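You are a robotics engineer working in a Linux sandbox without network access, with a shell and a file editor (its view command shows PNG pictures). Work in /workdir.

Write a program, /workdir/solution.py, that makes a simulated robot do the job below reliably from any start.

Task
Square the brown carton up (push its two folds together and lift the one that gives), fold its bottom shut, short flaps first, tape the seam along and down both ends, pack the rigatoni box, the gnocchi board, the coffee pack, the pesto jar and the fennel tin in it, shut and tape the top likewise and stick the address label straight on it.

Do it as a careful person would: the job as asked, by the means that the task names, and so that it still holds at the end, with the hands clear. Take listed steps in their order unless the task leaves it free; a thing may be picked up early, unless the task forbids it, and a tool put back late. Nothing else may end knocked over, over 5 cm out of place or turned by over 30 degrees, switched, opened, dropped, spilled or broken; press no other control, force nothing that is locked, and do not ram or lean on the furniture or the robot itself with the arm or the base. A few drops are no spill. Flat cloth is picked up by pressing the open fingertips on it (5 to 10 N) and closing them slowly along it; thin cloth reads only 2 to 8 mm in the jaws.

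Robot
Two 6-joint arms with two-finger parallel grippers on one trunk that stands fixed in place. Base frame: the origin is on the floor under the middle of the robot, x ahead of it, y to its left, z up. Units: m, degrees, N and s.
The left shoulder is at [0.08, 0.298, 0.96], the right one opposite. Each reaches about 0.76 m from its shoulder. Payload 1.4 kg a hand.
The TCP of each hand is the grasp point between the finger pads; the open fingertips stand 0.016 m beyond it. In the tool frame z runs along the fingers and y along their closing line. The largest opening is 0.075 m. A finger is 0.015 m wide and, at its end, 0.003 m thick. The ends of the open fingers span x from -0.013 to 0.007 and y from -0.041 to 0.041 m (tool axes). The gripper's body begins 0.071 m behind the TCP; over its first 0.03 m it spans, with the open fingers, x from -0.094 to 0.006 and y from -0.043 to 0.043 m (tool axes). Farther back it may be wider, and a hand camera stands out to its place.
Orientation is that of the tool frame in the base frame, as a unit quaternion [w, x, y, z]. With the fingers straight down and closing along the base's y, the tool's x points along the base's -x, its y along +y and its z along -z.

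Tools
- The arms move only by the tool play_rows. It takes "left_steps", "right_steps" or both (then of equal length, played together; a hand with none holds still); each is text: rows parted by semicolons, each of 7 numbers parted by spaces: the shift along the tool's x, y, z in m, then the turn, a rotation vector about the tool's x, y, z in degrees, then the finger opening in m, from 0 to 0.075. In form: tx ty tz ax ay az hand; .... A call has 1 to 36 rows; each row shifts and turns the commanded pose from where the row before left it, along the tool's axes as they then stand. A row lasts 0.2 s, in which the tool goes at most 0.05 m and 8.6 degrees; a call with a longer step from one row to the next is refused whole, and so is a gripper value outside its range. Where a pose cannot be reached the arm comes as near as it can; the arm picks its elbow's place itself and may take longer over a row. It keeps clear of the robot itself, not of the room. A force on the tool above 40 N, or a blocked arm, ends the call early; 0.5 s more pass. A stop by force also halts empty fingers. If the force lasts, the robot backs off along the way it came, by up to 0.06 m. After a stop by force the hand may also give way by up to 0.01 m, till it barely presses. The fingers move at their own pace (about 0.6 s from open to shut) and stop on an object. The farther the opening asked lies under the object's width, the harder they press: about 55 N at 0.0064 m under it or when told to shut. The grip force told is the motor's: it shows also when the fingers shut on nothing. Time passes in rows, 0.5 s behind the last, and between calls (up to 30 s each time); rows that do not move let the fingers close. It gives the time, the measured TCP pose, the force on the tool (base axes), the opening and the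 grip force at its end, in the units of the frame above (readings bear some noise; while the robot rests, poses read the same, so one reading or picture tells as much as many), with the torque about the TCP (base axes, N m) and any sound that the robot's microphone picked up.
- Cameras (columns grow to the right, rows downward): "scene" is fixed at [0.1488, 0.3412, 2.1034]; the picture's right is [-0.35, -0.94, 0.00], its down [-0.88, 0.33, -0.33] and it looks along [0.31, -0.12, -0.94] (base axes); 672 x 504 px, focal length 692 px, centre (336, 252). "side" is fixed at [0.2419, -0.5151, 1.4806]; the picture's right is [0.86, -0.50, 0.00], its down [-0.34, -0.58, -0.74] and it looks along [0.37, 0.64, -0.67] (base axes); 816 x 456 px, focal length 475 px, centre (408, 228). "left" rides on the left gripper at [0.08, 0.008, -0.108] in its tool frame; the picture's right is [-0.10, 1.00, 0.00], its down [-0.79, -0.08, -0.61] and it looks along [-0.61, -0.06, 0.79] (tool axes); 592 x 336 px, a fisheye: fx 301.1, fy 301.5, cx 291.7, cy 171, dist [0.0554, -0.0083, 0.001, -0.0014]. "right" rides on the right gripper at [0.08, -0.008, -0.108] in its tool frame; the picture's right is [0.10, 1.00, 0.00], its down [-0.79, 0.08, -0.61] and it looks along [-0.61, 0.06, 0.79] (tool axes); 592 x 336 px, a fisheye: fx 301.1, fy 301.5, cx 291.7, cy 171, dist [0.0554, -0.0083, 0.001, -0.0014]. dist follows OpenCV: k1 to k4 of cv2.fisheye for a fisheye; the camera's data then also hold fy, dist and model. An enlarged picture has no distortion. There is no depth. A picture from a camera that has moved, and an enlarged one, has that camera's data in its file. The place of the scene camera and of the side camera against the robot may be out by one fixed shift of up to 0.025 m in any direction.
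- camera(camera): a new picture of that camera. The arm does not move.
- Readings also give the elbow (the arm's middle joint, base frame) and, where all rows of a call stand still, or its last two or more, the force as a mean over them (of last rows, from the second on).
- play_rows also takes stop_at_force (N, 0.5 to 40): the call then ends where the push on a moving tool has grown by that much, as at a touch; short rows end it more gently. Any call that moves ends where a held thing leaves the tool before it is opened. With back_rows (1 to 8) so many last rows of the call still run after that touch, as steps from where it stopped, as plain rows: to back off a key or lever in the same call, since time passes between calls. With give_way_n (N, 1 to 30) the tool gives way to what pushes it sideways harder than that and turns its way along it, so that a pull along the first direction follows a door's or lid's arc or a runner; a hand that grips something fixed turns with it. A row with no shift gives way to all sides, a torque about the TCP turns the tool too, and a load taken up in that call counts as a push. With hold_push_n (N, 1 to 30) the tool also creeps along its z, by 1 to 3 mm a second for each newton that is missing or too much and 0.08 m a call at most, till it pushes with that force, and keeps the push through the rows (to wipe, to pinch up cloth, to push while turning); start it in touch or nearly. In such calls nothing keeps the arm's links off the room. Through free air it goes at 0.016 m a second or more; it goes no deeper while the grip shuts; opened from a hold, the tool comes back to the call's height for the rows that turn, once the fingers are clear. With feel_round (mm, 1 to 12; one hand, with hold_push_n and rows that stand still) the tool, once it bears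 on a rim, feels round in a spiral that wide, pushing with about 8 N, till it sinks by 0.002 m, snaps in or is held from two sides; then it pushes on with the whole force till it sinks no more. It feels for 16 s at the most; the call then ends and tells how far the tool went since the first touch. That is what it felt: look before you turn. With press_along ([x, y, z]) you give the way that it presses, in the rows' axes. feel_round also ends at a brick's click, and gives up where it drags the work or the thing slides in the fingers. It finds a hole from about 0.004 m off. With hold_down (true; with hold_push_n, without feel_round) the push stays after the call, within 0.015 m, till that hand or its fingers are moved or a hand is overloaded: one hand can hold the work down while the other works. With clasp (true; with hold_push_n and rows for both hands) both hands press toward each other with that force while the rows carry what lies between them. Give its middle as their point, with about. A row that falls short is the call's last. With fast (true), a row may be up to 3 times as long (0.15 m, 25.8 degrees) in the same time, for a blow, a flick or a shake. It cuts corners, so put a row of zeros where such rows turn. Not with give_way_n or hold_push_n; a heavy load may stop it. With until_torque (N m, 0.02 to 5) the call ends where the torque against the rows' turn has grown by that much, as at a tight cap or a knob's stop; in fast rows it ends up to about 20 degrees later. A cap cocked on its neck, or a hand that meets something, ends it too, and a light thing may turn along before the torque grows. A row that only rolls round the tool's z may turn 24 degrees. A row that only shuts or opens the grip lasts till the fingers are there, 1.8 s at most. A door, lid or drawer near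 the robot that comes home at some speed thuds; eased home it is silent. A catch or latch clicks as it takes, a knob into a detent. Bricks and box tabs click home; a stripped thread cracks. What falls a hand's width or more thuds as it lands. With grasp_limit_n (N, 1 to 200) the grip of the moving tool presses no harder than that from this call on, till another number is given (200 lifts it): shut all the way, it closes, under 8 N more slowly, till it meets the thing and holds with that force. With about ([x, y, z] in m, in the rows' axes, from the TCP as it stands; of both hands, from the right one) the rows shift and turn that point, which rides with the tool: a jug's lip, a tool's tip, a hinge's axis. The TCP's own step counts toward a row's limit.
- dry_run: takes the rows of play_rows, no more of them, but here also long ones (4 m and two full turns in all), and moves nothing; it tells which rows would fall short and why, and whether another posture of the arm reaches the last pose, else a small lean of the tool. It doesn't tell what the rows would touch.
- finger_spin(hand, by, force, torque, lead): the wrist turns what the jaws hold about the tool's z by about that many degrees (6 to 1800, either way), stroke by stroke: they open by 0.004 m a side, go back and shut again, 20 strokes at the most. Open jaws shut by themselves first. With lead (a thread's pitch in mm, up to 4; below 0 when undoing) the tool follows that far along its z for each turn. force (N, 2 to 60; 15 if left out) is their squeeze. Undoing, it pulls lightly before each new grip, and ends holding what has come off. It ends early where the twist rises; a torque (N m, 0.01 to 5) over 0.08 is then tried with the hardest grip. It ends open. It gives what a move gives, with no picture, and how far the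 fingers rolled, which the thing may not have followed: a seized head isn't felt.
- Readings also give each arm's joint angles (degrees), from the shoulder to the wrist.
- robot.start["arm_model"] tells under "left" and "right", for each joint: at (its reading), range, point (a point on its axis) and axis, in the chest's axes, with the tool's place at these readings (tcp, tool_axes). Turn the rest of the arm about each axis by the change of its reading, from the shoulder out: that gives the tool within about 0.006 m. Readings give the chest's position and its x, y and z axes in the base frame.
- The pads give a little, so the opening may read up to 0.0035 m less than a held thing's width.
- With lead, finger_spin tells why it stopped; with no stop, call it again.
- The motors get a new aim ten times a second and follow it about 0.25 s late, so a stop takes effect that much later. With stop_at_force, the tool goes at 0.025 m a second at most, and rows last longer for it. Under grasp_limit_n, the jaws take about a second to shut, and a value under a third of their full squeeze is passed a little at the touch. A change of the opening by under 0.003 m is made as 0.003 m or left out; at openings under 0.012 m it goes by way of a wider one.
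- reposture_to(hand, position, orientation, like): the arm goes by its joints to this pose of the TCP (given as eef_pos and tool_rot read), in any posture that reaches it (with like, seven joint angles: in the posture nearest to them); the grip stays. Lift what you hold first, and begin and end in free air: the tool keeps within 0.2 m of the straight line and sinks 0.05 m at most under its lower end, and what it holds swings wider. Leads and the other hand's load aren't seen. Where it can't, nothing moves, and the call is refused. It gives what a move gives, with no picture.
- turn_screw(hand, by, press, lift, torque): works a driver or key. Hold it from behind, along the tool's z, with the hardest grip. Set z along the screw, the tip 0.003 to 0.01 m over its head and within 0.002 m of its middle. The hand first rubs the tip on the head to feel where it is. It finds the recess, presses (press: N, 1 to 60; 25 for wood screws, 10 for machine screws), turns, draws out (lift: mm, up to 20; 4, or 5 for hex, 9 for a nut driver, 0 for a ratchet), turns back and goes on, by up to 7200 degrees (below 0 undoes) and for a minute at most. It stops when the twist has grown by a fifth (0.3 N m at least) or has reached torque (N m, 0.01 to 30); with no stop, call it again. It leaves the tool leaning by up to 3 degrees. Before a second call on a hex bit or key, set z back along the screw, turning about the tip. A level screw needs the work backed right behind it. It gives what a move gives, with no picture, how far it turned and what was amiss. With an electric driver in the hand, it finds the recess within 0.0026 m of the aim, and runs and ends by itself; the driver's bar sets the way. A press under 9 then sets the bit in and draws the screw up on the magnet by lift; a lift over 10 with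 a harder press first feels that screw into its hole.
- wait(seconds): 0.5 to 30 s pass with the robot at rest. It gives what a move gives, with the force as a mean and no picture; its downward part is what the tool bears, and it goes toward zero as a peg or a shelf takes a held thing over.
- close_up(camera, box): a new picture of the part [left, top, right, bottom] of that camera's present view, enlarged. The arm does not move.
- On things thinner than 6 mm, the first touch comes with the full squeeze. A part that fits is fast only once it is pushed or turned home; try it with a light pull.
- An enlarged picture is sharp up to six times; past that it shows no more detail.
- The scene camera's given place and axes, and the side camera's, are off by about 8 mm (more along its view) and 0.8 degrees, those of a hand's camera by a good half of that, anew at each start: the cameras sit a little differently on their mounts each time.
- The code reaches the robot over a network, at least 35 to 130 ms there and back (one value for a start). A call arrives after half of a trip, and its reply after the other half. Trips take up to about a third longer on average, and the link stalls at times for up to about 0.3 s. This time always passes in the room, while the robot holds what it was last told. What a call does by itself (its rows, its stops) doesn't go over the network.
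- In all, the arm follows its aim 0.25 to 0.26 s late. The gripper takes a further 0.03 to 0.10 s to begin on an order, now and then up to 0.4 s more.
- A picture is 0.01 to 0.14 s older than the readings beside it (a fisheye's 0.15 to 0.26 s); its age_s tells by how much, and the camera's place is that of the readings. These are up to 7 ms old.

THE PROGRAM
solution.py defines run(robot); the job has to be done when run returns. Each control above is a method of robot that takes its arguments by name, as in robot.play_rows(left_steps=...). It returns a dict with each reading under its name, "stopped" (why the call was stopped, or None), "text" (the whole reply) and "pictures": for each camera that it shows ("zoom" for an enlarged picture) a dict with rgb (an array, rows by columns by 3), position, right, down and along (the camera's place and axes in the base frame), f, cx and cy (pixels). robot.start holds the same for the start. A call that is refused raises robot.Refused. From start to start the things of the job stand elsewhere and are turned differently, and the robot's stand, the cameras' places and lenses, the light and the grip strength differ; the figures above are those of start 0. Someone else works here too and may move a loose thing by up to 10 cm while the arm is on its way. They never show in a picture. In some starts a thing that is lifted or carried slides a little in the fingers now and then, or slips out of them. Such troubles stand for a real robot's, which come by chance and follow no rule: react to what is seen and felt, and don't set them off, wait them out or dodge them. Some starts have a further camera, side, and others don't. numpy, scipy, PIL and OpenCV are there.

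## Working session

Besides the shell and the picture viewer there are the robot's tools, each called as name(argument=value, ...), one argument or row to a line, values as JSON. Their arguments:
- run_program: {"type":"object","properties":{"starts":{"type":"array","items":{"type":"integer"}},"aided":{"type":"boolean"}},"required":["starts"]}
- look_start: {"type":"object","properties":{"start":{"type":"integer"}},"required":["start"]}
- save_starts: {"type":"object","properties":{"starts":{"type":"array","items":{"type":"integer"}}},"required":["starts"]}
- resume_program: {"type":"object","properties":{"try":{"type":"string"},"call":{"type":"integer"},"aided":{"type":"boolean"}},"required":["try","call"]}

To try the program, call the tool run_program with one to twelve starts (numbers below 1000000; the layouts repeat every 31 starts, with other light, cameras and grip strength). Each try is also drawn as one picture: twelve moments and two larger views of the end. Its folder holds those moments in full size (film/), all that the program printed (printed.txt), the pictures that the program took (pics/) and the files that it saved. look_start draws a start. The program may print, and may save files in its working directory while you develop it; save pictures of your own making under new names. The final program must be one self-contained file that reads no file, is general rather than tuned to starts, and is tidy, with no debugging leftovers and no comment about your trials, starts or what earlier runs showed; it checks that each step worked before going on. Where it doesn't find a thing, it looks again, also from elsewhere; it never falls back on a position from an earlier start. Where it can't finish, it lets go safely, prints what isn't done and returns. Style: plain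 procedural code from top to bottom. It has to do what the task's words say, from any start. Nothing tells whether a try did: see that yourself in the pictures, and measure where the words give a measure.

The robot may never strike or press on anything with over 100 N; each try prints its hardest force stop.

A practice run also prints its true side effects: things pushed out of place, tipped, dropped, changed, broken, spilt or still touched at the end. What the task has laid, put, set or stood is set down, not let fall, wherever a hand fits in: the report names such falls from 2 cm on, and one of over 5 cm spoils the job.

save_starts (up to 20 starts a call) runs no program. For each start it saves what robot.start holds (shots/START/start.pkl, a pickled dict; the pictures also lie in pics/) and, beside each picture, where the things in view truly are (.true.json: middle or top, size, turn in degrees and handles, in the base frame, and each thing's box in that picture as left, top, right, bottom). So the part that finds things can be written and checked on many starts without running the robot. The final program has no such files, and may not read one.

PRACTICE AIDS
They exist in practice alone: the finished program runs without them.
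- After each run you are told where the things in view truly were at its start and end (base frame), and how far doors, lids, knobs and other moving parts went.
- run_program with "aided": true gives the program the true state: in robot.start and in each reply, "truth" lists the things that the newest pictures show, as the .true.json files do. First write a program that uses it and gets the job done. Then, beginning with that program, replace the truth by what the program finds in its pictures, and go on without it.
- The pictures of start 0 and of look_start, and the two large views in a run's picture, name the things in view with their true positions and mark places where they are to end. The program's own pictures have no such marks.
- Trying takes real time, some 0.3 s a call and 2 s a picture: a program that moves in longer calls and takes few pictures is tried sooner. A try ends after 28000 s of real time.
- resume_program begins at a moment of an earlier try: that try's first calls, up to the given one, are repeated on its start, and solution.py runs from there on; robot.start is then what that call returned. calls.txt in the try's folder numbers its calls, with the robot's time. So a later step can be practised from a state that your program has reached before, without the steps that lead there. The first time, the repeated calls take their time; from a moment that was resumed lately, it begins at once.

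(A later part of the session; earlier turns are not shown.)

```bash
cd /workdir; ls; wc -l kin.py mot.py see.py plan.py job.py pack.py dev.py x.py f4.py; cat job.py
```

```text
a1.py
a2.py
a3.py
ana.py
bak1
bak2
build.py
cal.pkl
cal.py
cal2.pkl
cal2.py
cal3.py
cal4.py
col.py
dev.py
dry.py
dry2.py
e1.py
e10.py
e11.py
e12.py
e13.py
e14.py
e15.py
e16.py
e17.py
e18.py
e19.py
e2.py
e20.py
e21.py
e22.py
e23.py
e24.py
e25.py
e3.py
e4.py
e5.py
e6.py
e7.py
e8.py
e8b.py
e8c.py
e9.py
ed.py
f1.py
f2.py
f3.py
f4.py
g1.py
g1d.py
gen.py
job.py
job_old.py
job_v2.py
job_v3.py
kin.py
l2.sh
lay.py
lg.sh
log.txt
mont.py
mot.py
pack.py
parts.txt
pics
plan.py
rs.sh
runs
see.py
sh.sh
shots
slot.py
solution.py
start0
t.py
t1.py
t2.sh
tab.py
tcal.pkl
tcal.py
tp.py
tr.sh
util.py
v
vhov.py
vloc.py
vtape.py
x.py
   100 kin.py
   213 mot.py
   413 see.py
   168 plan.py
   717 job.py
   389 pack.py
   124 dev.py
     0 x.py
     3 f4.py
  2127 total


OTHER = {"left": "right", "right": "left"}
INNER_FINGER = TIP + 0.039 * Y


def need(result, what):
    if not result:
        raise Unfinished(what)
    return result


def doubt(place, name):
    """Breaks a move off for a new look, unless such a look has just shown the thing at this same place."""
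    if np.linalg.norm(place - S.doubted) > 0.005:
        S.doubted = place
        raise Stopped("the %s is not where it was seen" % name)


def both(pairs):
    return {h: [pair[h] for pair in pairs] for h in SIDE}


def put_back(hand):
    """Sets what the hand holds down where it was taken."""
    source, here = S.sources[hand], Way(*pose(hand), 0)
    if np.linalg.norm((source.p - here.p)[:2]) > 0.03:
        high = max(here.p[2] + 0.08, 1.0 if hand == "right" else 0.85)
        play({hand: [raised(here, high - here.p[2])]}, step=0.015)
        play({hand: swing_path(hand, raised(source, high - source.p[2]))}, step=0.02, swing=5)
    play({hand: [raised(source, 0.02)]}, step=0.02)
    play({hand: [source]}, step=0.008, rest=1)


def back_off():
    """Puts back what the hands hold, opens them and draws them back and up."""
    call("wait", seconds=1)
    for hand in SIDE:
        with suppress(Stopped):
            if hand in S.sources and width(hand) > 0.015:
                put_back(hand)
        unload(hand)
        way = Way(*pose(hand), max(S.cmd[hand].grip, min(0.075, width(hand) + 0.015)))
        with suppress(Stopped):
            if np.linalg.norm(way.p - arm_points(hand, REST)[4]) > 0.1:
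                play({hand: [S.cmd[hand]._replace(grip=way.grip)]}, rest=2)
                paths = [[drawn_back(way, 0.6 * by), raised(drawn_back(way, by), max(0.02, 0.96 - way.p[2]))] for by in (0.07, 0.03, 0)]
                play({hand: min(paths, key=lambda path: strain([{hand: path[-1]}]) // 8)}, step=0.015)


def unload(hand):
    S.point[hand], S.load[hand] = TIP, (0.0, ZERO)
    S.sources.pop(hand, None)


def tried(action, *args):
    """Runs an action; if a move of it is stopped, the hands back off."""
    try:
        action(*args)
        return True
    except Stopped as why:
        print("Stopped:", why)
        back_off()
        return False


def study_postures(hand, box, count=10):
    """Varied postures of one arm from which its camera sees most of the flat carton's outline."""
    random, s, middle = np.random.default_rng(4), SIDE[hand], middle_of(box)
    corners = middle + footprint((0.28, 0.41), heading(box.F))
    rim = np.array([np.linspace(a, b, 10) for a, b in zip(corners, np.roll(corners, 1, 0))])
    lens, (p0, R0), postures = S.robot.start["pictures"][hand], S.first[hand], []
    for _ in range(20000):
        p = middle + vec(random.uniform(-0.15, 0.1), s * random.uniform(-0.05, 0.28), random.uniform(0.15, 0.3))
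        R = (rz(bearing(p - vec(0.06, 0.3 * s, 0))) @ ry(-random.uniform(-15, 45)) @ rx(random.uniform(-45, 45))
             @ DOWN @ rz(random.uniform(-100, 100)))
        q, spare = solve_arm(hand, p, R)
        eye = p + R @ CAMERA
        if spare < 6 or not 0.26 < p[0] < 0.56 or eye[2] < 0.93 or eye[0] < 0.2 or max(p[1], eye[1]) > 0.34:
            continue
        u, v = (project(shifted(lens, eye, R @ R0.T), rim) - (lens["cx"], 0)).T
        seen = (np.abs(u) < 285) & (v > 5) & ((v < 140) | (v < 280) & ((np.abs(u) > v - 60) | (np.abs(u) < 60)))
        if (seen.sum(0) >= 3).sum() >= 3 and seen.sum() >= 22:
            postures.append(q)
        if len(postures) == count:
            break
    order = [REST]
    while postures:
        order.append(postures.pop(np.argmin([np.abs(q - order[-1]).max() for q in postures])))
    return order[1:]


def study_carton():
    """Finds the flat carton and learns from many views of it how far the arms and cameras are from their readings."""
    play({h: joint_path(h, REST) for h in SIDE}, step=0.04, rest=1)
    for _ in range(3):
        S.overview = snap("scene")
        box = find_flat_carton(S.overview)
        if not box:
            continue
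        pics, high = [snap("scene", middle_of(box))], vec(0, -10, -15, 0, 0, 0)
        for hand in SIDE:
            postures = need(study_postures(hand, box), "the flat carton is out of the hands' sight")
            play({hand: joint_path(hand, (REST + postures[0]) / 2 + high)}, step=0.045, swing=8)
            for q in postures:
                play({hand: joint_path(hand, q)}, step=0.045, swing=8, rest=2)
                pics.append(snap(hand))
            play({hand: joint_path(hand, (REST + q) / 2 + high, REST)}, step=0.045, swing=8)
        box, support = calibrate(pics, box)
        S.cmd = {h: Way(*true_pose(h, *S.sent[h], S.errors[h]), 0.075) for h in SIDE}
        again = fit_carton([snap("scene", middle_of(box))], box)
        if min(support.values()) > 0.45 and again.support > 0.4 and np.linalg.norm(again.box.c - box.c) < 0.004:
            return box
    raise Unfinished("the flat carton was not found")


def hub_of(handle):
    return handle._replace(p=handle.p + rz(handle.yaw) @ vec(0.128, 0.024, 0))


def find_gun(close):
    """Finds the tape gun's hub and yaw; with close, or where the scene camera doesn't show it, by the right hand's camera."""
    near = S.gun or Find(vec(S.edge + 0.25, -0.45, TABLE + 0.05), 10, 0)
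    pic = snap("scene")
    for shift in ((0, 0), (0, 0), (-0.03, -0.08), (-0.03, 0.08), (0.08, 0), (-0.08, 0), None):
        hub = find_hub(pic, near.p, 0.2)
        handle = find_handle(pic, hub.p)
        log('gun %.2f %.2f' % (hub.score, handle.score))
        if hub.score > 0.8:
            near = Find(hub.p, handle.yaw if handle.score > 1.1 else near.yaw, 0)
        if hub.score > 0.9 and handle.score > 1.1 and not close:
            return hub_of(handle)
        if shift:
            target = near.p + rz(near.yaw) @ vec(-0.07, -0.012, 0) + vec(shift[0], shift[1] - 0.02, 0)
            pic, close = look_at("right", target, 0.32, (-80, 100), S.around), False
    raise Unfinished("the tape gun was not found")


def on_table(P):
    """Where goods may lie: within the left arm's reach."""
    return np.hypot(P[..., 0] - 0.06, P[..., 1] - 0.3) < 0.77


def widen_bounds():
    """Where goods lie there is table, so the wall and whatever stands behind them are farther off."""
    for name, at in S.goods.items():
        S.bounds = np.maximum(S.bounds, (at.p + footprint(S.shapes[name].size, at.yaw)).max(0)[:2] + 0.035)


def survey(box):
    """Notes where the table ends and where the other things lie."""
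    pic = snap("scene")
    S.edge = min(near_table_edge(pic), middle_of(box)[0] - 0.09)
    flat = [block(middle_of(box), heading(box.F), 0.28, 0.41, 1.0)]
    for name, shape in GOODS.items():
        found = find_good(pic, shape, (0.48, 0.15), (0.29, 0.4), allowed=lambda P: on_table(P) & (gaps(P, flat) > 0.015))
        if found.score > 1.0:
            S.goods[name] = found
    found = find_label(pic, (0.65, -0.3), (0.22, 0.22), LABEL_LEVEL)
    S.label = found if found.score > 1.2 else None
    S.bounds[0] = max(S.bounds[0], S.edge + 0.46)
    widen_bounds()
    S.gun = S.gun_home = find_gun(False)
    S.roller = -GUN_GRASP.T @ HANDLE


def at_left_fold(base, angle, newtons, off=0.0, up=0.0):
    """The shut left fingers on the table against the lower fold. The base is the middle of the wall that lies there."""
    down = min(newtons, ramp(angle, [10, 30, 45], [10, 2, 0]))
    return tip(on(base, 0, 0.127 + off, up + ramp(angle, [35, 60], [0.001, 0.006])),
               base.F @ rx(-ramp(angle, [65, 95], [17, 32])) @ DOWN, 0, base.F @ vec(0, -newtons, -down))


def toward_left_fold(base, angle):
    return base.F @ unit(vec(0, 0.24 + 0.17 * cos(angle), -0.17 * sin(angle)))


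def at_right_fold(base, gap, angle, newtons, lift=0.005, off=0.0, down=0.0):
    """One right fingertip in the crease of the fold that rises. While that lies flat, the other one reaches the table."""
    R = base.F @ ry(-min(12, angle / 5)) @ rx(25) @ DOWN
    fold = on(base, 0, -0.121 - 0.173 * cos(angle) - off, (gap + 0.006) * sin(25) + 0.173 * (sin(angle) - sin(2)) + lift)
    return tip(fold - (gap / 2 + 0.003) * R @ Y, R, gap, newtons * toward_left_fold(base, angle) - down * Z)


def round_right_fold(base, angle, newtons=0.0, down=0.0, off=0.0, back=0.0):
    """The open right fingers with the risen fold between their tips. Past square, the left one rests on top."""
    R, depth = base.F @ ry(-10) @ rx(30) @ DOWN, ramp(angle, [85, 97], [0.022, 0.032])
    finger = on(base, 0, -0.125 - 0.17 * cos(angle) + depth * cos(max(angle, 60)) / sin(max(angle, 60)) - off, 0.008 + 0.17 * sin(angle) - depth)
    return tip(finger + R @ vec(0, 0.0325, -back), R, 0.065, newtons * toward_left_fold(base, angle) - down * Z)


def base_of(box):
    F = rz(heading(box.F))
    return Box(middle_of(box) * vec(1, 1, 0) + TABLE * Z + 0.085 * cos(box.angle) * F @ Y, F)


def lying_on(base, angles):
    return [lying(on(base, 0, -0.085 * cos(angle), 0), heading(base.F), angle) for angle in angles]


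def break_creases(base, gap):
    """Pushes the two folds together and lifts the right one, till the walls have their first bend."""
    def move(lefts, rights, **options):
        play({"left": [at_left_fold(base, *at) for at in lefts], "right": [at_right_fold(base, gap, *at) for at in rights]}, **options)

    travel({"left": at_left_fold(base, 2, 0, 0.004, 0.1), "right": at_right_fold(base, gap, 2, 0, 0.1, 0.008)})
    move([(2, 0, 0.004, 0.004)], [(2, 0, 0.004, 0.008)], step=0.02, rest=1)
    play({"left": [at_left_fold(base, 2, 0, 0.002)._replace(push=-8 * Z)], "right": [at_right_fold(base, gap, 2, 0, 0, 0.006, 8)]}, step=0.008)
    move([(2, push) for push in (8, 14, 14, 20, 28)], [(2, 8, 0, 0, 8), (2, 14, 0, 0, 6), (2, 14, 0), (2, 20, 0.008), (4, 28, 0.008)], step=0.008, rest=1)
    arc = ((8, 28), (12, 24), (20, 19), (35, 15), (50, 11), (62, 9), (75, 8))
    move([(min(angle, 35), ramp(angle, [8, 20], [1, 0.8]) * push) for angle, push in arc], arc, step=0.012, rest=4)
    peek('eighty')
    if np.linalg.norm(contact("right") - contact("right", S.cmd["right"])) < 0.03:
        move([(35, 5), (35, 3), (35, 1), (30, 0, 0.008, 0.01)], [(60, 5), (45, 3), (30, 1), (20, 0, 0.005, 0.012)], step=0.02)
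    else:
        move([(35, 10)] * 3 + [(30, 0, 0.008, 0.01)], [(35, 10), (15, 10), (2, 10), (2, 0, 0.005, 0.012)], step=0.02)
    play({h: [raised(S.cmd[h], 0.13)] for h in SIDE})


def roomy_base(base, start):
    """Where the carton should slide to while its walls are swung, so that both arms have room."""
    def cost(slid):
        backing = at_left_fold(slid, 95, 0)
        return (strain([{"left": backing, "right": round_right_fold(slid, 138)}])
                + 500 * max(0, 0.04 - leeway("left", backing, loose_blocks())) + 40 * abs(slid.c[1] + 0.04))

    return min((base._replace(c=on(base, 0, -by, 0)) for by in np.arange(0, 0.01 + 0.15 * max(0, cos(start)), 0.01)), key=cost)


def swing_walls(base, start, end):
    """Swings the walls well past square, so that they spring back to about square, while the base slides to the end."""
    travel({"left": at_left_fold(base, start, 0, 0.03, 0.15), "right": raised(round_right_fold(base, start, 0, 0, 0.018, 0.05), 0.06, 0.065)})
    play({"left": [at_left_fold(base, start, 0, 0.012, 0.02), at_left_fold(base, start, 0, 0.004)],
          "right": [round_right_fold(base, start, 0, 0, 0.018, back) for back in (0.05, 0)]}, step=0.02)
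    peek('cage')
    arc = [(base._replace(c=base.c + ramp(t, [0.3, 0.8], [0, 1]) * (end.c - base.c)), ramp(t, [0, 1], [start, 92]), ramp(t, [0, 0.7], [2, 8]))
           for t in np.linspace(0, 1, 11)]
    play({"left": [at_left_fold(*at) for at in arc], "right": [round_right_fold(*at) for at in arc]}, step=0.012, rest=1)
    peek('ninety')
    base = end
    play({"left": [at_left_fold(base, 100, 4)], "right": [round_right_fold(base, 100, 6, 7)]}, step=0.008, rest=1)
    peek('hundred')
    last = S.cmd["left"]
    play({"left": [Way(drawn_back(last, by).p + 0.5 * by * base.F @ Y, last.R) for by in (0.01, 0.06, 0.15)],
          "right": [round_right_fold(base, angle, 3, 11) for angle in (102, 106, 112)]}, step=0.015)
    play({"right": [round_right_fold(base, angle, 1, ramp(angle, [112, 135], [12, 8])) for angle in (118, 126, 132, 139)]}, step=0.012, rest=1)
    peek('over')
    call("wait", seconds=5)
    play({"right": [round_right_fold(base, angle, 0, ramp(angle, [95, 130], [0, 5])) for angle in range(130, 79, -10)]
          + [round_right_fold(base, 80, 0, 0, 0.015, back) for back in (0, 0.07)]}, step=0.02)


def square_up(box):
    gaps_to_try = iter((0.0145, 0.0125, 0.017, 0.0145))
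    for _ in range(7):
        base = base_of(box)
        if box.angle < 10:
            tried(break_creases, base, need(next(gaps_to_try, 0), "the folds do not give"))
            fit = locate(*lying_on(base, (20, 2, 35)))
        else:
            end = roomy_base(base, box.angle)
            tried(swing_walls, base, box.angle, end)
            fit = locate(*lying_on(end, (88, 65, 45)), box)
        box = lying(middle_of(fit.box), heading(fit.box.F), max(2.0, fit.shape[0]))
        if 72 < box.angle < 108:
            return lying(middle_of(box), heading(box.F))
    raise Unfinished("the walls do not stay square")


def clasping(middle, yaw, pitches, half, newtons=0.0):
    """Both hands, with shut fingers against the short walls. The pitch is one for both, or one for each."""
    F = rz(yaw)
    return {h: tip(middle + F @ vec(0, s * half, 0), F @ ry(-pitch) @ rx(-s * 30) @ DOWN, 0, -s * newtons * F @ Y)
            for (h, s), pitch in zip(SIDE.items(), np.broadcast_to(pitches, 2))}


def easy_pitches(places, half, liked=35):
    """The pitch for each hand that suits it best at all these places, which are a middle and a yaw each."""
    return [cheapest([(0.05 * abs(pitch - liked), pitch) for pitch in range(10, 61, 10)],
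                     lambda pitch: strain([{h: clasping(p, yaw, pitch, half)[h]} for p, yaw in places], loose_blocks()))[1] for h in SIDE]


def over_clasp(point, yaw):
    return clasping(point + 0.1 * Z, yaw, easy_pitches([(point + 0.1 * Z, yaw)], 0.17), 0.17)


def clasp(point, yaw, pitches, newtons):
    travel(over_clasp(point, yaw))
    play(both([clasping(point, yaw, pitches, 0.145)]))
< truncated lines 390-526 >
...an2(HALF_LONG + 0.006 - (left[1] - right[1]) / 2, (left[2] + right[2]) / 2 + 0.001))
        push = np.mean([effort(h) @ unit(on_short_flap(box, h, angle, 1).push) for h in SIDE])
        if angle > 108:
            break
        play(both([on_short_flaps(box, min(angle + 14, 120), np.clip(push, 3, 14))]), step=0.008)
    else:
        raise Stopped("the short flaps do not go down")
    peek('bent')
    play(both([on_short_flaps(box, a, ramp(a, [60, 105], [0, 3])) for a in range(105, -1, -15)]), step=0.025)


def lean_far_flap(box):
    """Holds the short flaps down and bends the far flap over them, so that it keeps them down."""
    play(both([astride(box, 25, 0.075, 0.075, 0.18), astride(box, 15, 0.075, 0.05, 0.14)]))
    play(both([astride(box, 15, 0.075, 0.035, 0.105), astride(box, 15, 0.075, 0.018, 0.09, 3),
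               astride(box, 15, 0.075, -0.006, down=9)]), step=0.01, rest=1)
    peek('in')
    play(both([astride(box, lean, gap, ramp(lean, [15, 72], [-0.006, 0.002]), down=9)
               for lean, gap in ((30, 0.07), (45, 0.06), (60, 0.045), (66, 0.033), (70, 0.022), (72, 0.0125))]),
         step=0.006, swing=4, rest=2)
    peek('lean')
    call("wait", seconds=8)
    play(both([astride(box, 70, 0.025, 0.002, down=7), astride(box, 64, 0.045, 0.001, down=5),
               astride(box, 55, 0.075, 0.0, down=3), astride(box, 50, 0.075, 0.014)]), step=0.006, swing=4, rest=1)
    peek('open')
    play(both([astride(box, 50, 0.075, 0.018, 0.14), astride(box, 45, 0.075, 0.06, 0.2)]), step=0.02)
    peek('out')


def flap_way(box, hand, angle, newtons=0.0, off=0.0):
    push = newtons * vec(SIDE[hand] * cos(angle), 0, -sin(angle))
    along = ramp(angle, [30, 90], [-0.015, 0.015]) if hand == "left" else -0.005
    return on_long_flap(box, hand, angle, ramp(angle, [30, 80], [0.068, 0.052]), along, off, push)


def press_long_flap(box, hand, backing):
    """Bends a long flap flat, always pushing square to it, while the other hand holds the carton at its waypoint."""
    s, other = SIDE[hand], OTHER[hand]
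    for _ in range(14):
        held = box._replace(c=on(box, ((contact(other) - contact(other, backing)) @ box.F)[0], 0, 0))
        across, _, up = (contact(hand) - held.c) @ box.F
        angle = np.degrees(np.arctan2(HALF_WIDE + s * across + 0.004, up - 0.004))
        normal = box.F @ vec(s * cos(angle + 5), 0, -sin(angle + 5))
        push = np.clip(effort(hand) @ normal, 3, 14) * normal
        if angle > 83:
            break
        play({hand: [flap_way(held, hand, min(angle + 14, 90))._replace(push=push)],
              other: [backing._replace(push=backing.push - 0.8 * push * vec(1, 1, 0))]}, step=0.008)
    play({hand: [flap_way(box, hand, 90, 18)], other: [backing]}, step=0.01, rest=1)


def fold_long_flaps(box):
    """Presses the far flap flat while the left hand backs the carton, then the near flap."""
    S.point["right"] = INNER_FINGER
    play({"left": [on_long_flap(box, "left", 0, 0.06, 0.17, 0.03)] + [on_long_flap(box, "left", 0, 0.012, 0, off) for off in (0.025, 0.001)],
          "right": [on_long_flap(box, "right", 30, 0.08, -0.15, 0.035)] + [flap_way(box, "right", 30, 0, off) for off in (0.03, 0.005)]})
    press_long_flap(box, "right", S.cmd["left"])
    peek('far')
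    backing = on_long_flap(box, "right", 90, 0.062, -0.005, 0, vec(0, 0, -18))
    play({"left": [on_long_flap(box, "left", 0, 0.012, 0, 0.015), flap_way(box, "left", 0, 0, 0.015), flap_way(box, "left", 0)],
          "right": [S.cmd["right"], backing]})
    press_long_flap(box, "left", backing)
    peek('near')
    call("wait", seconds=8)
    play(both([{h: flap_way(box, h, *at) for h in SIDE} for at in ((88, 8), (72, 4), (55, 0), (45, 0, 0.015))]
              + [{h: on_long_flap(box, h, 45, 0.08, 0.17 * s, 0.04) for h, s in SIDE.items()}]), step=0.02)
    S.point["right"] = TIP
    peek('free')


def folding(box):
    return [astride(box, 15, 0.075, 0.035, 0.105), astride(box, 72, 0.0125, 0.002), {h: flap_way(box, h, 90) for h in SIDE},
            {"left": on_long_flap(box, "left", 0, 0.012, 0), "right": flap_way(box, "right", 30)}, on_short_flaps(box, 120)]


def fold_flaps(box):
    """Folds the upper flaps in, the short ones first. The long ones spring back part of the way."""
    box, far = bring_carton(box, free_spot(standing((0.42, -0.04 - 0.02 * bool(S.packed)), 0, lower=box.lower), folding, (0, -10, 10))), 0
    for _ in range(3):
        if far > 18 or tried(fold_short_flaps, box) and tried(lean_far_flap, box):
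            tried(fold_long_flaps, box)
        _, box, (_, near, far, *_) = locate(*(box._replace(upper=upper) for upper in (SPRUNG, (5, 40, 88, 88), (5, 5, 25, 25))))
        if min(near, far) > 35:
            return box._replace(upper=SPRUNG)
    raise Unfinished("the flaps do not stay folded")


GUN_GRASP, GUN_PIVOT = tool(180, -20), HANDLE + vec(0.14, 0.015, 0.003)


def at_handle(gun, yaw, hand_yaw, up=0.0, grip=None, pivot=HUB, aside=0.0):
    """The right hand at the handle of the gun, as it lies when turned to that yaw about the pivot."""
    pivot_place = vec(*gun.p[:2], TABLE + 0.029 + up) + rz(gun.yaw) @ (pivot - HUB)
    return Way(pivot_place + rz(yaw) @ (HANDLE - pivot + aside * Y), rz(hand_yaw) @ GUN_GRASP, grip)


def yaw_in_reach(gun, pivot=HUB):
    """The nearest yaw of the gun at which the wrist can take its handle."""
    for yaw in gun.yaw + np.arange(60):
        if solve_arm("right", *at_handle(gun, yaw, yaw, pivot=pivot)[:2])[0][5] - S.errors["right"][5] < 113:
            break
    return yaw


def fetch_gun():
    """Swings the handle round to where the wrist can take it, grips it and lifts the gun."""
    gun = find_gun(True)
    if np.linalg.norm(gun.p - S.gun.p) > 0.03 and not S.gun_taken:
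        S.gun_home = gun
    S.gun, yaw, held = gun, gun.yaw, yaw_in_reach(gun)
    travel({"right": at_handle(gun, yaw, held - 3, 0.14, 0.07)}, rest=1)
    seen = hub_of(find_handle(snap("right"), gun.p))
    log('handle %.2f' % seen.score, ((seen.p - gun.p) @ rz(yaw) * 1000)[:2].round(0), wrap(seen.yaw - yaw), held - yaw)
    if seen.score < 0.9 or np.linalg.norm(seen.p - gun.p) > 0.014:
        doubt(gun.p, "tape gun")
    S.gun_taken = True
    play({"right": [at_handle(gun, yaw, held - 3, up) for up in (0.05, 0)]}, rest=1)
    play({"right": [at_handle(gun, turned, held, 0, grip) for turned, grip in (((yaw + held) / 2, 0.05), (held, 0.035), (held, 0))]},
         step=0.008, rest=4, grasp_limit_n=200)
    if not 0.018 < width("right") < 0.027:
        raise Stopped("the gun's handle is not in the jaws")
    S.point["right"] = S.roller = -GUN_GRASP.T @ HANDLE
    S.sources["right"] = S.cmd["right"]
    S.load["right"] = (4.8, S.point["right"] + GUN_GRASP.T @ GUN_MASS)
    play({"right": [at_handle(gun, held, held, 0.05)]}, step=0.012)
    play({"right": [at_handle(gun, held, held, 0.24)]})


def lay_gun_down():
    """Sets the gun down at its own place and pushes its handle back round with the loose jaws."""
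    def way(yaw, up=0.0, grip=None, aside=0.0):
        return at_handle(S.gun_home, yaw, held, up, grip, GUN_PIVOT, aside)

    yaw, held = S.gun_home.yaw, yaw_in_reach(S.gun_home, GUN_PIVOT)
    slack = ramp(held - yaw, [0, 8], [0, 0.018])
    play({"right": swing_path("right", way(held, 0.24)) + [way(held, 0.04)]}, step=0.02, swing=5)
    play({"right": [way(held)]}, step=0.008, rest=1)
    unload("right")
    S.gun = S.gun_home
    play({"right": [way(held, 0, 0.03), way((yaw + held) / 2, 0, 0.04), way(yaw, 0, 0.05, slack), way(yaw, 0, 0.07)]}, step=0.008, rest=1)
    play({"right": [way(yaw, 0.05), way(yaw, 0.22)]})


def return_gun():
    """Puts the gun back till it is seen to lie where it lay."""
    for tries in range(4):
        if "right" in S.sources:
            tried(lay_gun_down)
        go_to_rest()
        S.gun = find_gun(False)
        log('back', ((S.gun.p - S.gun_home.p) * 1000)[:2].round(0), wrap(S.gun.yaw - S.gun_home.yaw))
        if np.linalg.norm(S.gun.p - S.gun_home.p) < 0.035 and abs(wrap(S.gun.yaw - S.gun_home.yaw)) < 22:
            S.gun_taken = False
            return
        if tries < 3:
            tried(fetch_gun)
    print("Not done: the tape gun does not lie as it lay.")


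def gun_way(box, along, up, slope, forward=0.0, down=0.0):
    """The roller's middle over the seam, with the handle raised by slope from the way that the tape is laid."""
    nose = box.F @ vec(0, -cos(slope), -sin(slope))
    axle = -box.F @ X
    R = np.column_stack([nose, np.cross(axle, nose), axle]) @ GUN_GRASP
    return Way(on(box, 0, along, up) - R @ S.roller, R, None, box.F @ vec(0, forward, -down))


def across_seam(box, up, grip, newtons=0.0, backing=0.0):
    return tip(on(box, 0, 0.085, up), box.F @ tool(-90, 40), grip, box.F @ vec(0, -backing, -newtons))


def beside_seam(box, up, newtons=0.0, forward=0.0):
    return tip(on(box, 0.064, 0, up), tool(-95, 65), 0, box.F @ vec(0, forward, -newtons))


def roller_along(box):
    return ((contact("right") - box.c) @ box.F)[1]


def hold_flaps(box):
    travel({"left": across_seam(box, 0.1, 0.07)})
    play({"left": [across_seam(box, 0.06, 0.07)]})
    play({"left": [across_seam(box, 0.04, 0.07), across_seam(box, 0.02, 0.06, 10), across_seam(box, 0.003, 0.045, 20)]}, step=0.01, rest=2)


def taping(box):
    return [{"left": across_seam(box, 0.003, 0.045)}, {"left": beside_seam(box, 0.004)}] + [
        {"right": gun_way(box, *at)} for at in ((-0.155, 0.02, 95), (-0.155, -0.062, 98), (0.14, 0.012, 42), (0.14, -0.055, 42))]


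def lay_tape(box):
    """Rolls the tape up the right wall, along the seam and down the left wall, and cuts it."""
    end, top = HALF_LONG + ROLLER, ROLLER + 0.0016
    hold_flaps(box)
    play({"right": swing_path("right", gun_way(box, -end - 0.02, top + 0.03, 92))}, step=0.03, swing=6)
    play({"right": [gun_way(box, -end - 0.02, -0.062, 98)]}, step=0.015)
    peek('ready')
    holding_down, backing = S.cmd["left"], across_seam(box, 0.003, 0.045, 20, 5)
    play({"right": [gun_way(box, -end, -0.062, 98, push) for push in (0, 11)], "left": [holding_down, backing]}, step=0.008, rest=1)
    S.into = box.F @ Y
    guide("right", [gun_way(box, roller_along(box), up, 98, 11) for up in (-0.053, -0.032, -0.014)], step=0.008)
    peek('wall')
    edge = roller_along(box)
    log('edge %.0f' % (1000 * (edge + end)))
    box = box._replace(c=on(box, 0, edge + end, 0))
    for up in np.arange(-0.009, 0.04, 0.003):
        play({"right": [gun_way(box, -end, up, 98, 9)]}, step=0.006)
        if roller_along(box) > 0.016 - end:
            break
    else:
        raise Stopped("the roller does not get over the rim")
    log('up %.0f %.0f' % (1000 * up, 1000 * (roller_along(box) + end)))
    along = max(-0.104, roller_along(box) + 0.004)
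    play({"right": [gun_way(box, along, top, 98, 2, 5)], "left": [holding_down]}, step=0.008)
    guide("right", [gun_way(box, along + by, top, 98, 0, 8) for by in (0.008, 0.03)], step=0.012, rest=1)
    sunk = np.clip(on(box, 0, 0, top)[2] - contact("right")[2], -0.014, 0.014)
    log('sunk %.0f' % (1000 * sunk))
    S.point["right"] = S.roller = S.roller - sunk * GUN_GRASP.T @ X
    guide("right", [gun_way(box, along, top, 98, 0, 8) for along in (-0.03, 0.015)], step=0.012)
    peek('half')
    play({"left": [across_seam(box, 0.003, 0.045), across_seam(box, 0.04, 0.045), drawn_back(across_seam(box, 0.05, 0), 0.06),
                   beside_seam(box, 0.08)._replace(p=beside_seam(box, 0.08).p + 0.18 * Y)]}, step=0.025)
    guide("right", [gun_way(box, along, top, slope, 0, 8) for along, slope in
                    ((0.04, 85), (0.065, 70), (0.088, 55), (0.108, 43))], step=0.012, swing=5)
    peek('top')
    play({"left": [beside_seam(box, 0.04), beside_seam(box, 0.012)]})
    play({"left": [beside_seam(box, 0.004), beside_seam(box, 0.004, 25)]}, step=0.01)
    play({"right": [gun_way(box, 0.11, top + 0.001, 42, 1), gun_way(box, end + 0.007, top - 0.002, 42, 1),
                    gun_way(box, end + 0.007, -0.011, 42, 0, 1)]}, step=0.006, rest=1)
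    peek('over')
    play({"left": [beside_seam(box, 0.004, 25, 3)], "right": [gun_way(box, end, -0.012, 42, -6, 1)]}, step=0.007, rest=1)
    log('far wall %.0f' % (1000 * (roller_along(box) - end)))
    S.into = -box.F @ Y
    guide("right", [gun_way(box, roller_along(box), up, 42, -6) for up in (-0.02, -0.04, -0.054)], step=0.008)
    peek('down')
    cut_tape(box)


def cut_tape(box):
    """Tips the gun till its blade is heard to go through the tape, and takes both hands off the carton."""
    S.snapped, wall = False, roller_along(box)
    for off, up, slope, push in ((0.002, -0.056, 52, 4), (0.004, -0.058, 58, 2), (0.008, -0.06, 64, 0), (0.014, -0.062, 70, 0),
                                 (0.035, -0.07, 70, 0), (0.06, -0.075, 70, 0)):
        play({"right": [gun_way(box, wall + off, up, slope, -push)]}, step=0.006, swing=4, rest=1)
        if S.snapped:
            break
    else:
        raise Stopped("the tape is not cut")
    log('cut', slope, '%.0f' % (1000 * (wall - HALF_LONG - ROLLER)))
    play({"right": [gun_way(box, wall + max(off, 0.04), up + 0.01, 42), gun_way(box, wall + 0.05, 0.05, 50)]}, step=0.015)
    play({"left": [beside_seam(box, 0.004), beside_seam(box, 0.05), raised(drawn_back(beside_seam(box, 0.05), 0.15), 0.05)]})
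    play({"right": [gun_way(box, 0.05, 0.1, 70)]})


def is_taped(box):
    """Whether tape is seen all along the seam and well down both ends."""
    watch(box)
    scene, *hands = carton_pictures(box)
    top = tape_marks(scene, box, [(along, CARD) for along in np.linspace(-0.11, 0.11, 12)])
    ends = [tape_marks(pic, box, [(s * (HALF_LONG + 0.002), -down) for down in (0.012, 0.02, 0.028, 0.036)])
            for pic, s in zip(hands, SIDE.values())]
    log('marks', *[(100 * m).round().astype(int) for m in (np.sort(top)[:3], *ends)])
    return np.sort(top)[1] > 0.04 and np.min(ends) > 0.05


def tape_seam(box, next_spot):
    """Tapes the upper seam, puts the gun back, brings the carton to where it is needed next and looks at the tape."""
    strips = 0
    for _ in range(6):
        box = bring_carton(box, free_spot(standing((0.42, -0.12), 50, box.upper, box.lower), lambda at: taping(at) + holding(at), (0, 4)))
        mark('turn%d' % bool(S.packed))
        if tried(fetch_gun):
            tried(lay_tape, box)
        if S.gun_taken:
            return_gun()
        box = locate(box._replace(upper=SHUT), box._replace(upper=SPRUNG)).box
        if box.upper == SHUT:
            box, strips = bring_carton(box, next_spot()), strips + 1
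            if is_taped(box):
                return box
            if strips == 2:
                print("Not sure: the tape holds, but it is not seen all along the seam and down both ends.")
                return box
    raise Unfinished("the tape does not hold the flaps")


def tape_bottom(box):
    return tape_seam(box, tipping_spot)


def tape_top(box):
    return tape_seam(box, labelling_spot)
```

```bash
cd /workdir; sed -n 255,402p job.py
```

```text
    for _ in range(7):
        base = base_of(box)
        if box.angle < 10:
            tried(break_creases, base, need(next(gaps_to_try, 0), "the folds do not give"))
            fit = locate(*lying_on(base, (20, 2, 35)))
        else:
            end = roomy_base(base, box.angle)
            tried(swing_walls, base, box.angle, end)
            fit = locate(*lying_on(end, (88, 65, 45)), box)
        box = lying(middle_of(fit.box), heading(fit.box.F), max(2.0, fit.shape[0]))
        if 72 < box.angle < 108:
            return lying(middle_of(box), heading(box.F))
    raise Unfinished("the walls do not stay square")


def clasping(middle, yaw, pitches, half, newtons=0.0):
    """Both hands, with shut fingers against the short walls. The pitch is one for both, or one for each."""
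    F = rz(yaw)
    return {h: tip(middle + F @ vec(0, s * half, 0), F @ ry(-pitch) @ rx(-s * 30) @ DOWN, 0, -s * newtons * F @ Y)
            for (h, s), pitch in zip(SIDE.items(), np.broadcast_to(pitches, 2))}


def easy_pitches(places, half, liked=35):
    """The pitch for each hand that suits it best at all these places, which are a middle and a yaw each."""
    return [cheapest([(0.05 * abs(pitch - liked), pitch) for pitch in range(10, 61, 10)],
                     lambda pitch: strain([{h: clasping(p, yaw, pitch, half)[h]} for p, yaw in places], loose_blocks()))[1] for h in SIDE]


def over_clasp(point, yaw):
    return clasping(point + 0.1 * Z, yaw, easy_pitches([(point + 0.1 * Z, yaw)], 0.17), 0.17)


def clasp(point, yaw, pitches, newtons):
    travel(over_clasp(point, yaw))
    play(both([clasping(point, yaw, pitches, 0.145)]))
    play(both([clasping(point, yaw, pitches, 0.124), clasping(point, yaw, pitches, 0.124, newtons)]), step=0.007, rest=2)


def unclasp(point, yaw, pitches):
    play(both([clasping(point, yaw, pitches, 0.124), clasping(point, yaw, pitches, 0.15)]), step=0.012)
    play(both([over_clasp(point, yaw)]))


def shift_carton(box, goal):
    """Takes the carton between both hands to another place and turns it. Once it is packed, it slides there."""
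    a, b = (middle_of(at) + 0.015 * Z for at in (box, goal))
    yaws, (newtons, lift) = (heading(box.F), heading(goal.F)), (11, 0) if S.packed else (7, 0.015)
    pitches = easy_pitches(list(zip((a, b), yaws)), 0.14)
    clasp(a, yaws[0], pitches, newtons)
    play(both([clasping(a + t * (b - a) + lift * Z, ramp(t, [0, 1], yaws), pitches, 0.124, newtons) for t in np.linspace(0, 1, 8)]),
         step=0.012, swing=5)
    play(both([clasping(b - 0.002 * Z, yaws[1], pitches, 0.124, newtons)]), step=0.006, rest=1)
    peek('shifted')
    unclasp(b, yaws[1], pitches)


def holding(box):
    place = middle_of(box) + 0.015 * Z, heading(box.F)
    return [clasping(*place, easy_pitches([place], 0.14), 0.14)]


def bring_carton(box, goal):
    """Shifts the carton till it is seen at the goal."""
    for _ in range(3):
        if np.linalg.norm(box.c - goal.c) < 0.02 and abs(heading(box.F) - heading(goal.F)) < 5:
            break
        box = locate(*[goal] if tried(shift_carton, box, goal) else [box, goal]).box
    return box


NEAR_RIM, NEAR_WALL = (0, -0.01), (-0.055, -0.066)


def tipping(box, hold):
    return [clasping(on(box, hold[0], 0, hold[1]), heading(box.F), 45, 0.14)]


def tip_over(box, goal, hold):
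    """Lifts the carton by its short walls at the hold (across, up), so that it swings a quarter forward, and sets it down."""
    a, b = (on(at, hold[0], 0, hold[1]) for at in (box, goal))
    yaws = heading(box.F), heading(goal.F)
    clasp(a, yaws[0], 45, 7)
    peek('clasp')
    high = max(a[2], b[2]) + 0.06
    path = [(0, min(high, a[2] + 0.06), 40), (0.6, high, 20), (1, high - 0.01, 0), (1, high - 0.025, 17)]
    play(both([clasping(vec(*(a + t * (b - a))[:2], z), ramp(t, [0, 1], yaws), pitch, 0.124, 7) for t, z, pitch in path]),
         step=0.015, swing=5, rest=2)
    peek('hang')
    play(both([clasping(b, yaws[1], 17, 0.124, 7)]), step=0.008, rest=2)
    unclasp(b, yaws[1], 17)


def lying_spot(lower):
    return free_spot(lying((0.44, -0.07), 0, lower=lower), lambda at: tipping(at, NEAR_RIM))


def tipping_spot():
    return free_spot(standing((0.45, -0.08), 0, SHUT), lambda at: tipping(at, NEAR_WALL) + holding(at))


def stand_up(box, goal):
    """Stands the lying carton on its far end."""
    if strain(tipping(box, NEAR_RIM), loose_blocks()) > 4:
        box = bring_carton(box, lying_spot(box.lower))
    tried(tip_over, box, goal, NEAR_RIM)
    return locate(goal, lying(on(goal, 0.03, 0, 0), heading(goal.F), lower=box.lower), box).box


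def stand_on_flaps(box):
    """Stands the squared carton on its top flaps, with its bottom up."""
    for _ in range(3):
        box = stand_up(box, free_spot(standing((0.42, -0.04), 0), folding, (0, -10, 10)))
        if not is_lying(box):
            return box
    raise Unfinished("the carton does not stand")


def turn_upright(box):
    """Turns the carton onto its taped bottom, a quarter turn at a time."""
    for _ in range(5):
        if is_lying(box):
            box = stand_up(box, packing_spot())
        else:
            if strain(tipping(box, NEAR_WALL), loose_blocks()) > 4:
                box = bring_carton(box, tipping_spot())
            goal = lying_spot(SHUT)
            tried(tip_over, box, Box(on(goal, 0, 0, -WALL), goal.F @ ry(180)), NEAR_WALL)
            box = locate(goal, standing(on(goal, 0, 0, -0.02), heading(goal.F), lower=SHUT), box).box
        if box.lower == SHUT and not is_lying(box):
            return bring_carton(box, packing_spot())
    raise Unfinished("the carton does not get onto its bottom")


def on_short_flap(box, hand, angle, newtons=0.0, off=0.0):
    """The open fingers on the outside of a short flap, pushing square to it."""
    s, radius = SIDE[hand], ramp(angle, [30, 75], [0.06, 0.05])
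    along, up = HALF_LONG - radius * sin(angle) + (0.007 + off) * cos(angle), radius * cos(angle) + 0.003 * sin(angle) - 0.0035
    return tip(on(box, 0, s * along, up), box.F @ tool(-90 * s, ramp(angle, [60, 120], [32, 20])), 0.06,
               newtons * box.F @ vec(0, -s * cos(angle), -sin(angle)))


def on_short_flaps(box, angle, newtons=0.0, off=0.0):
    return {h: on_short_flap(box, h, angle, newtons, off) for h in SIDE}


def astride(box, lean, gap, up, along=0.085, down=0.0):
    """Both hands astride the ends of the far long flap, with their inner fingertips over the short flaps."""
    L = box.F @ ry(-lean)
```

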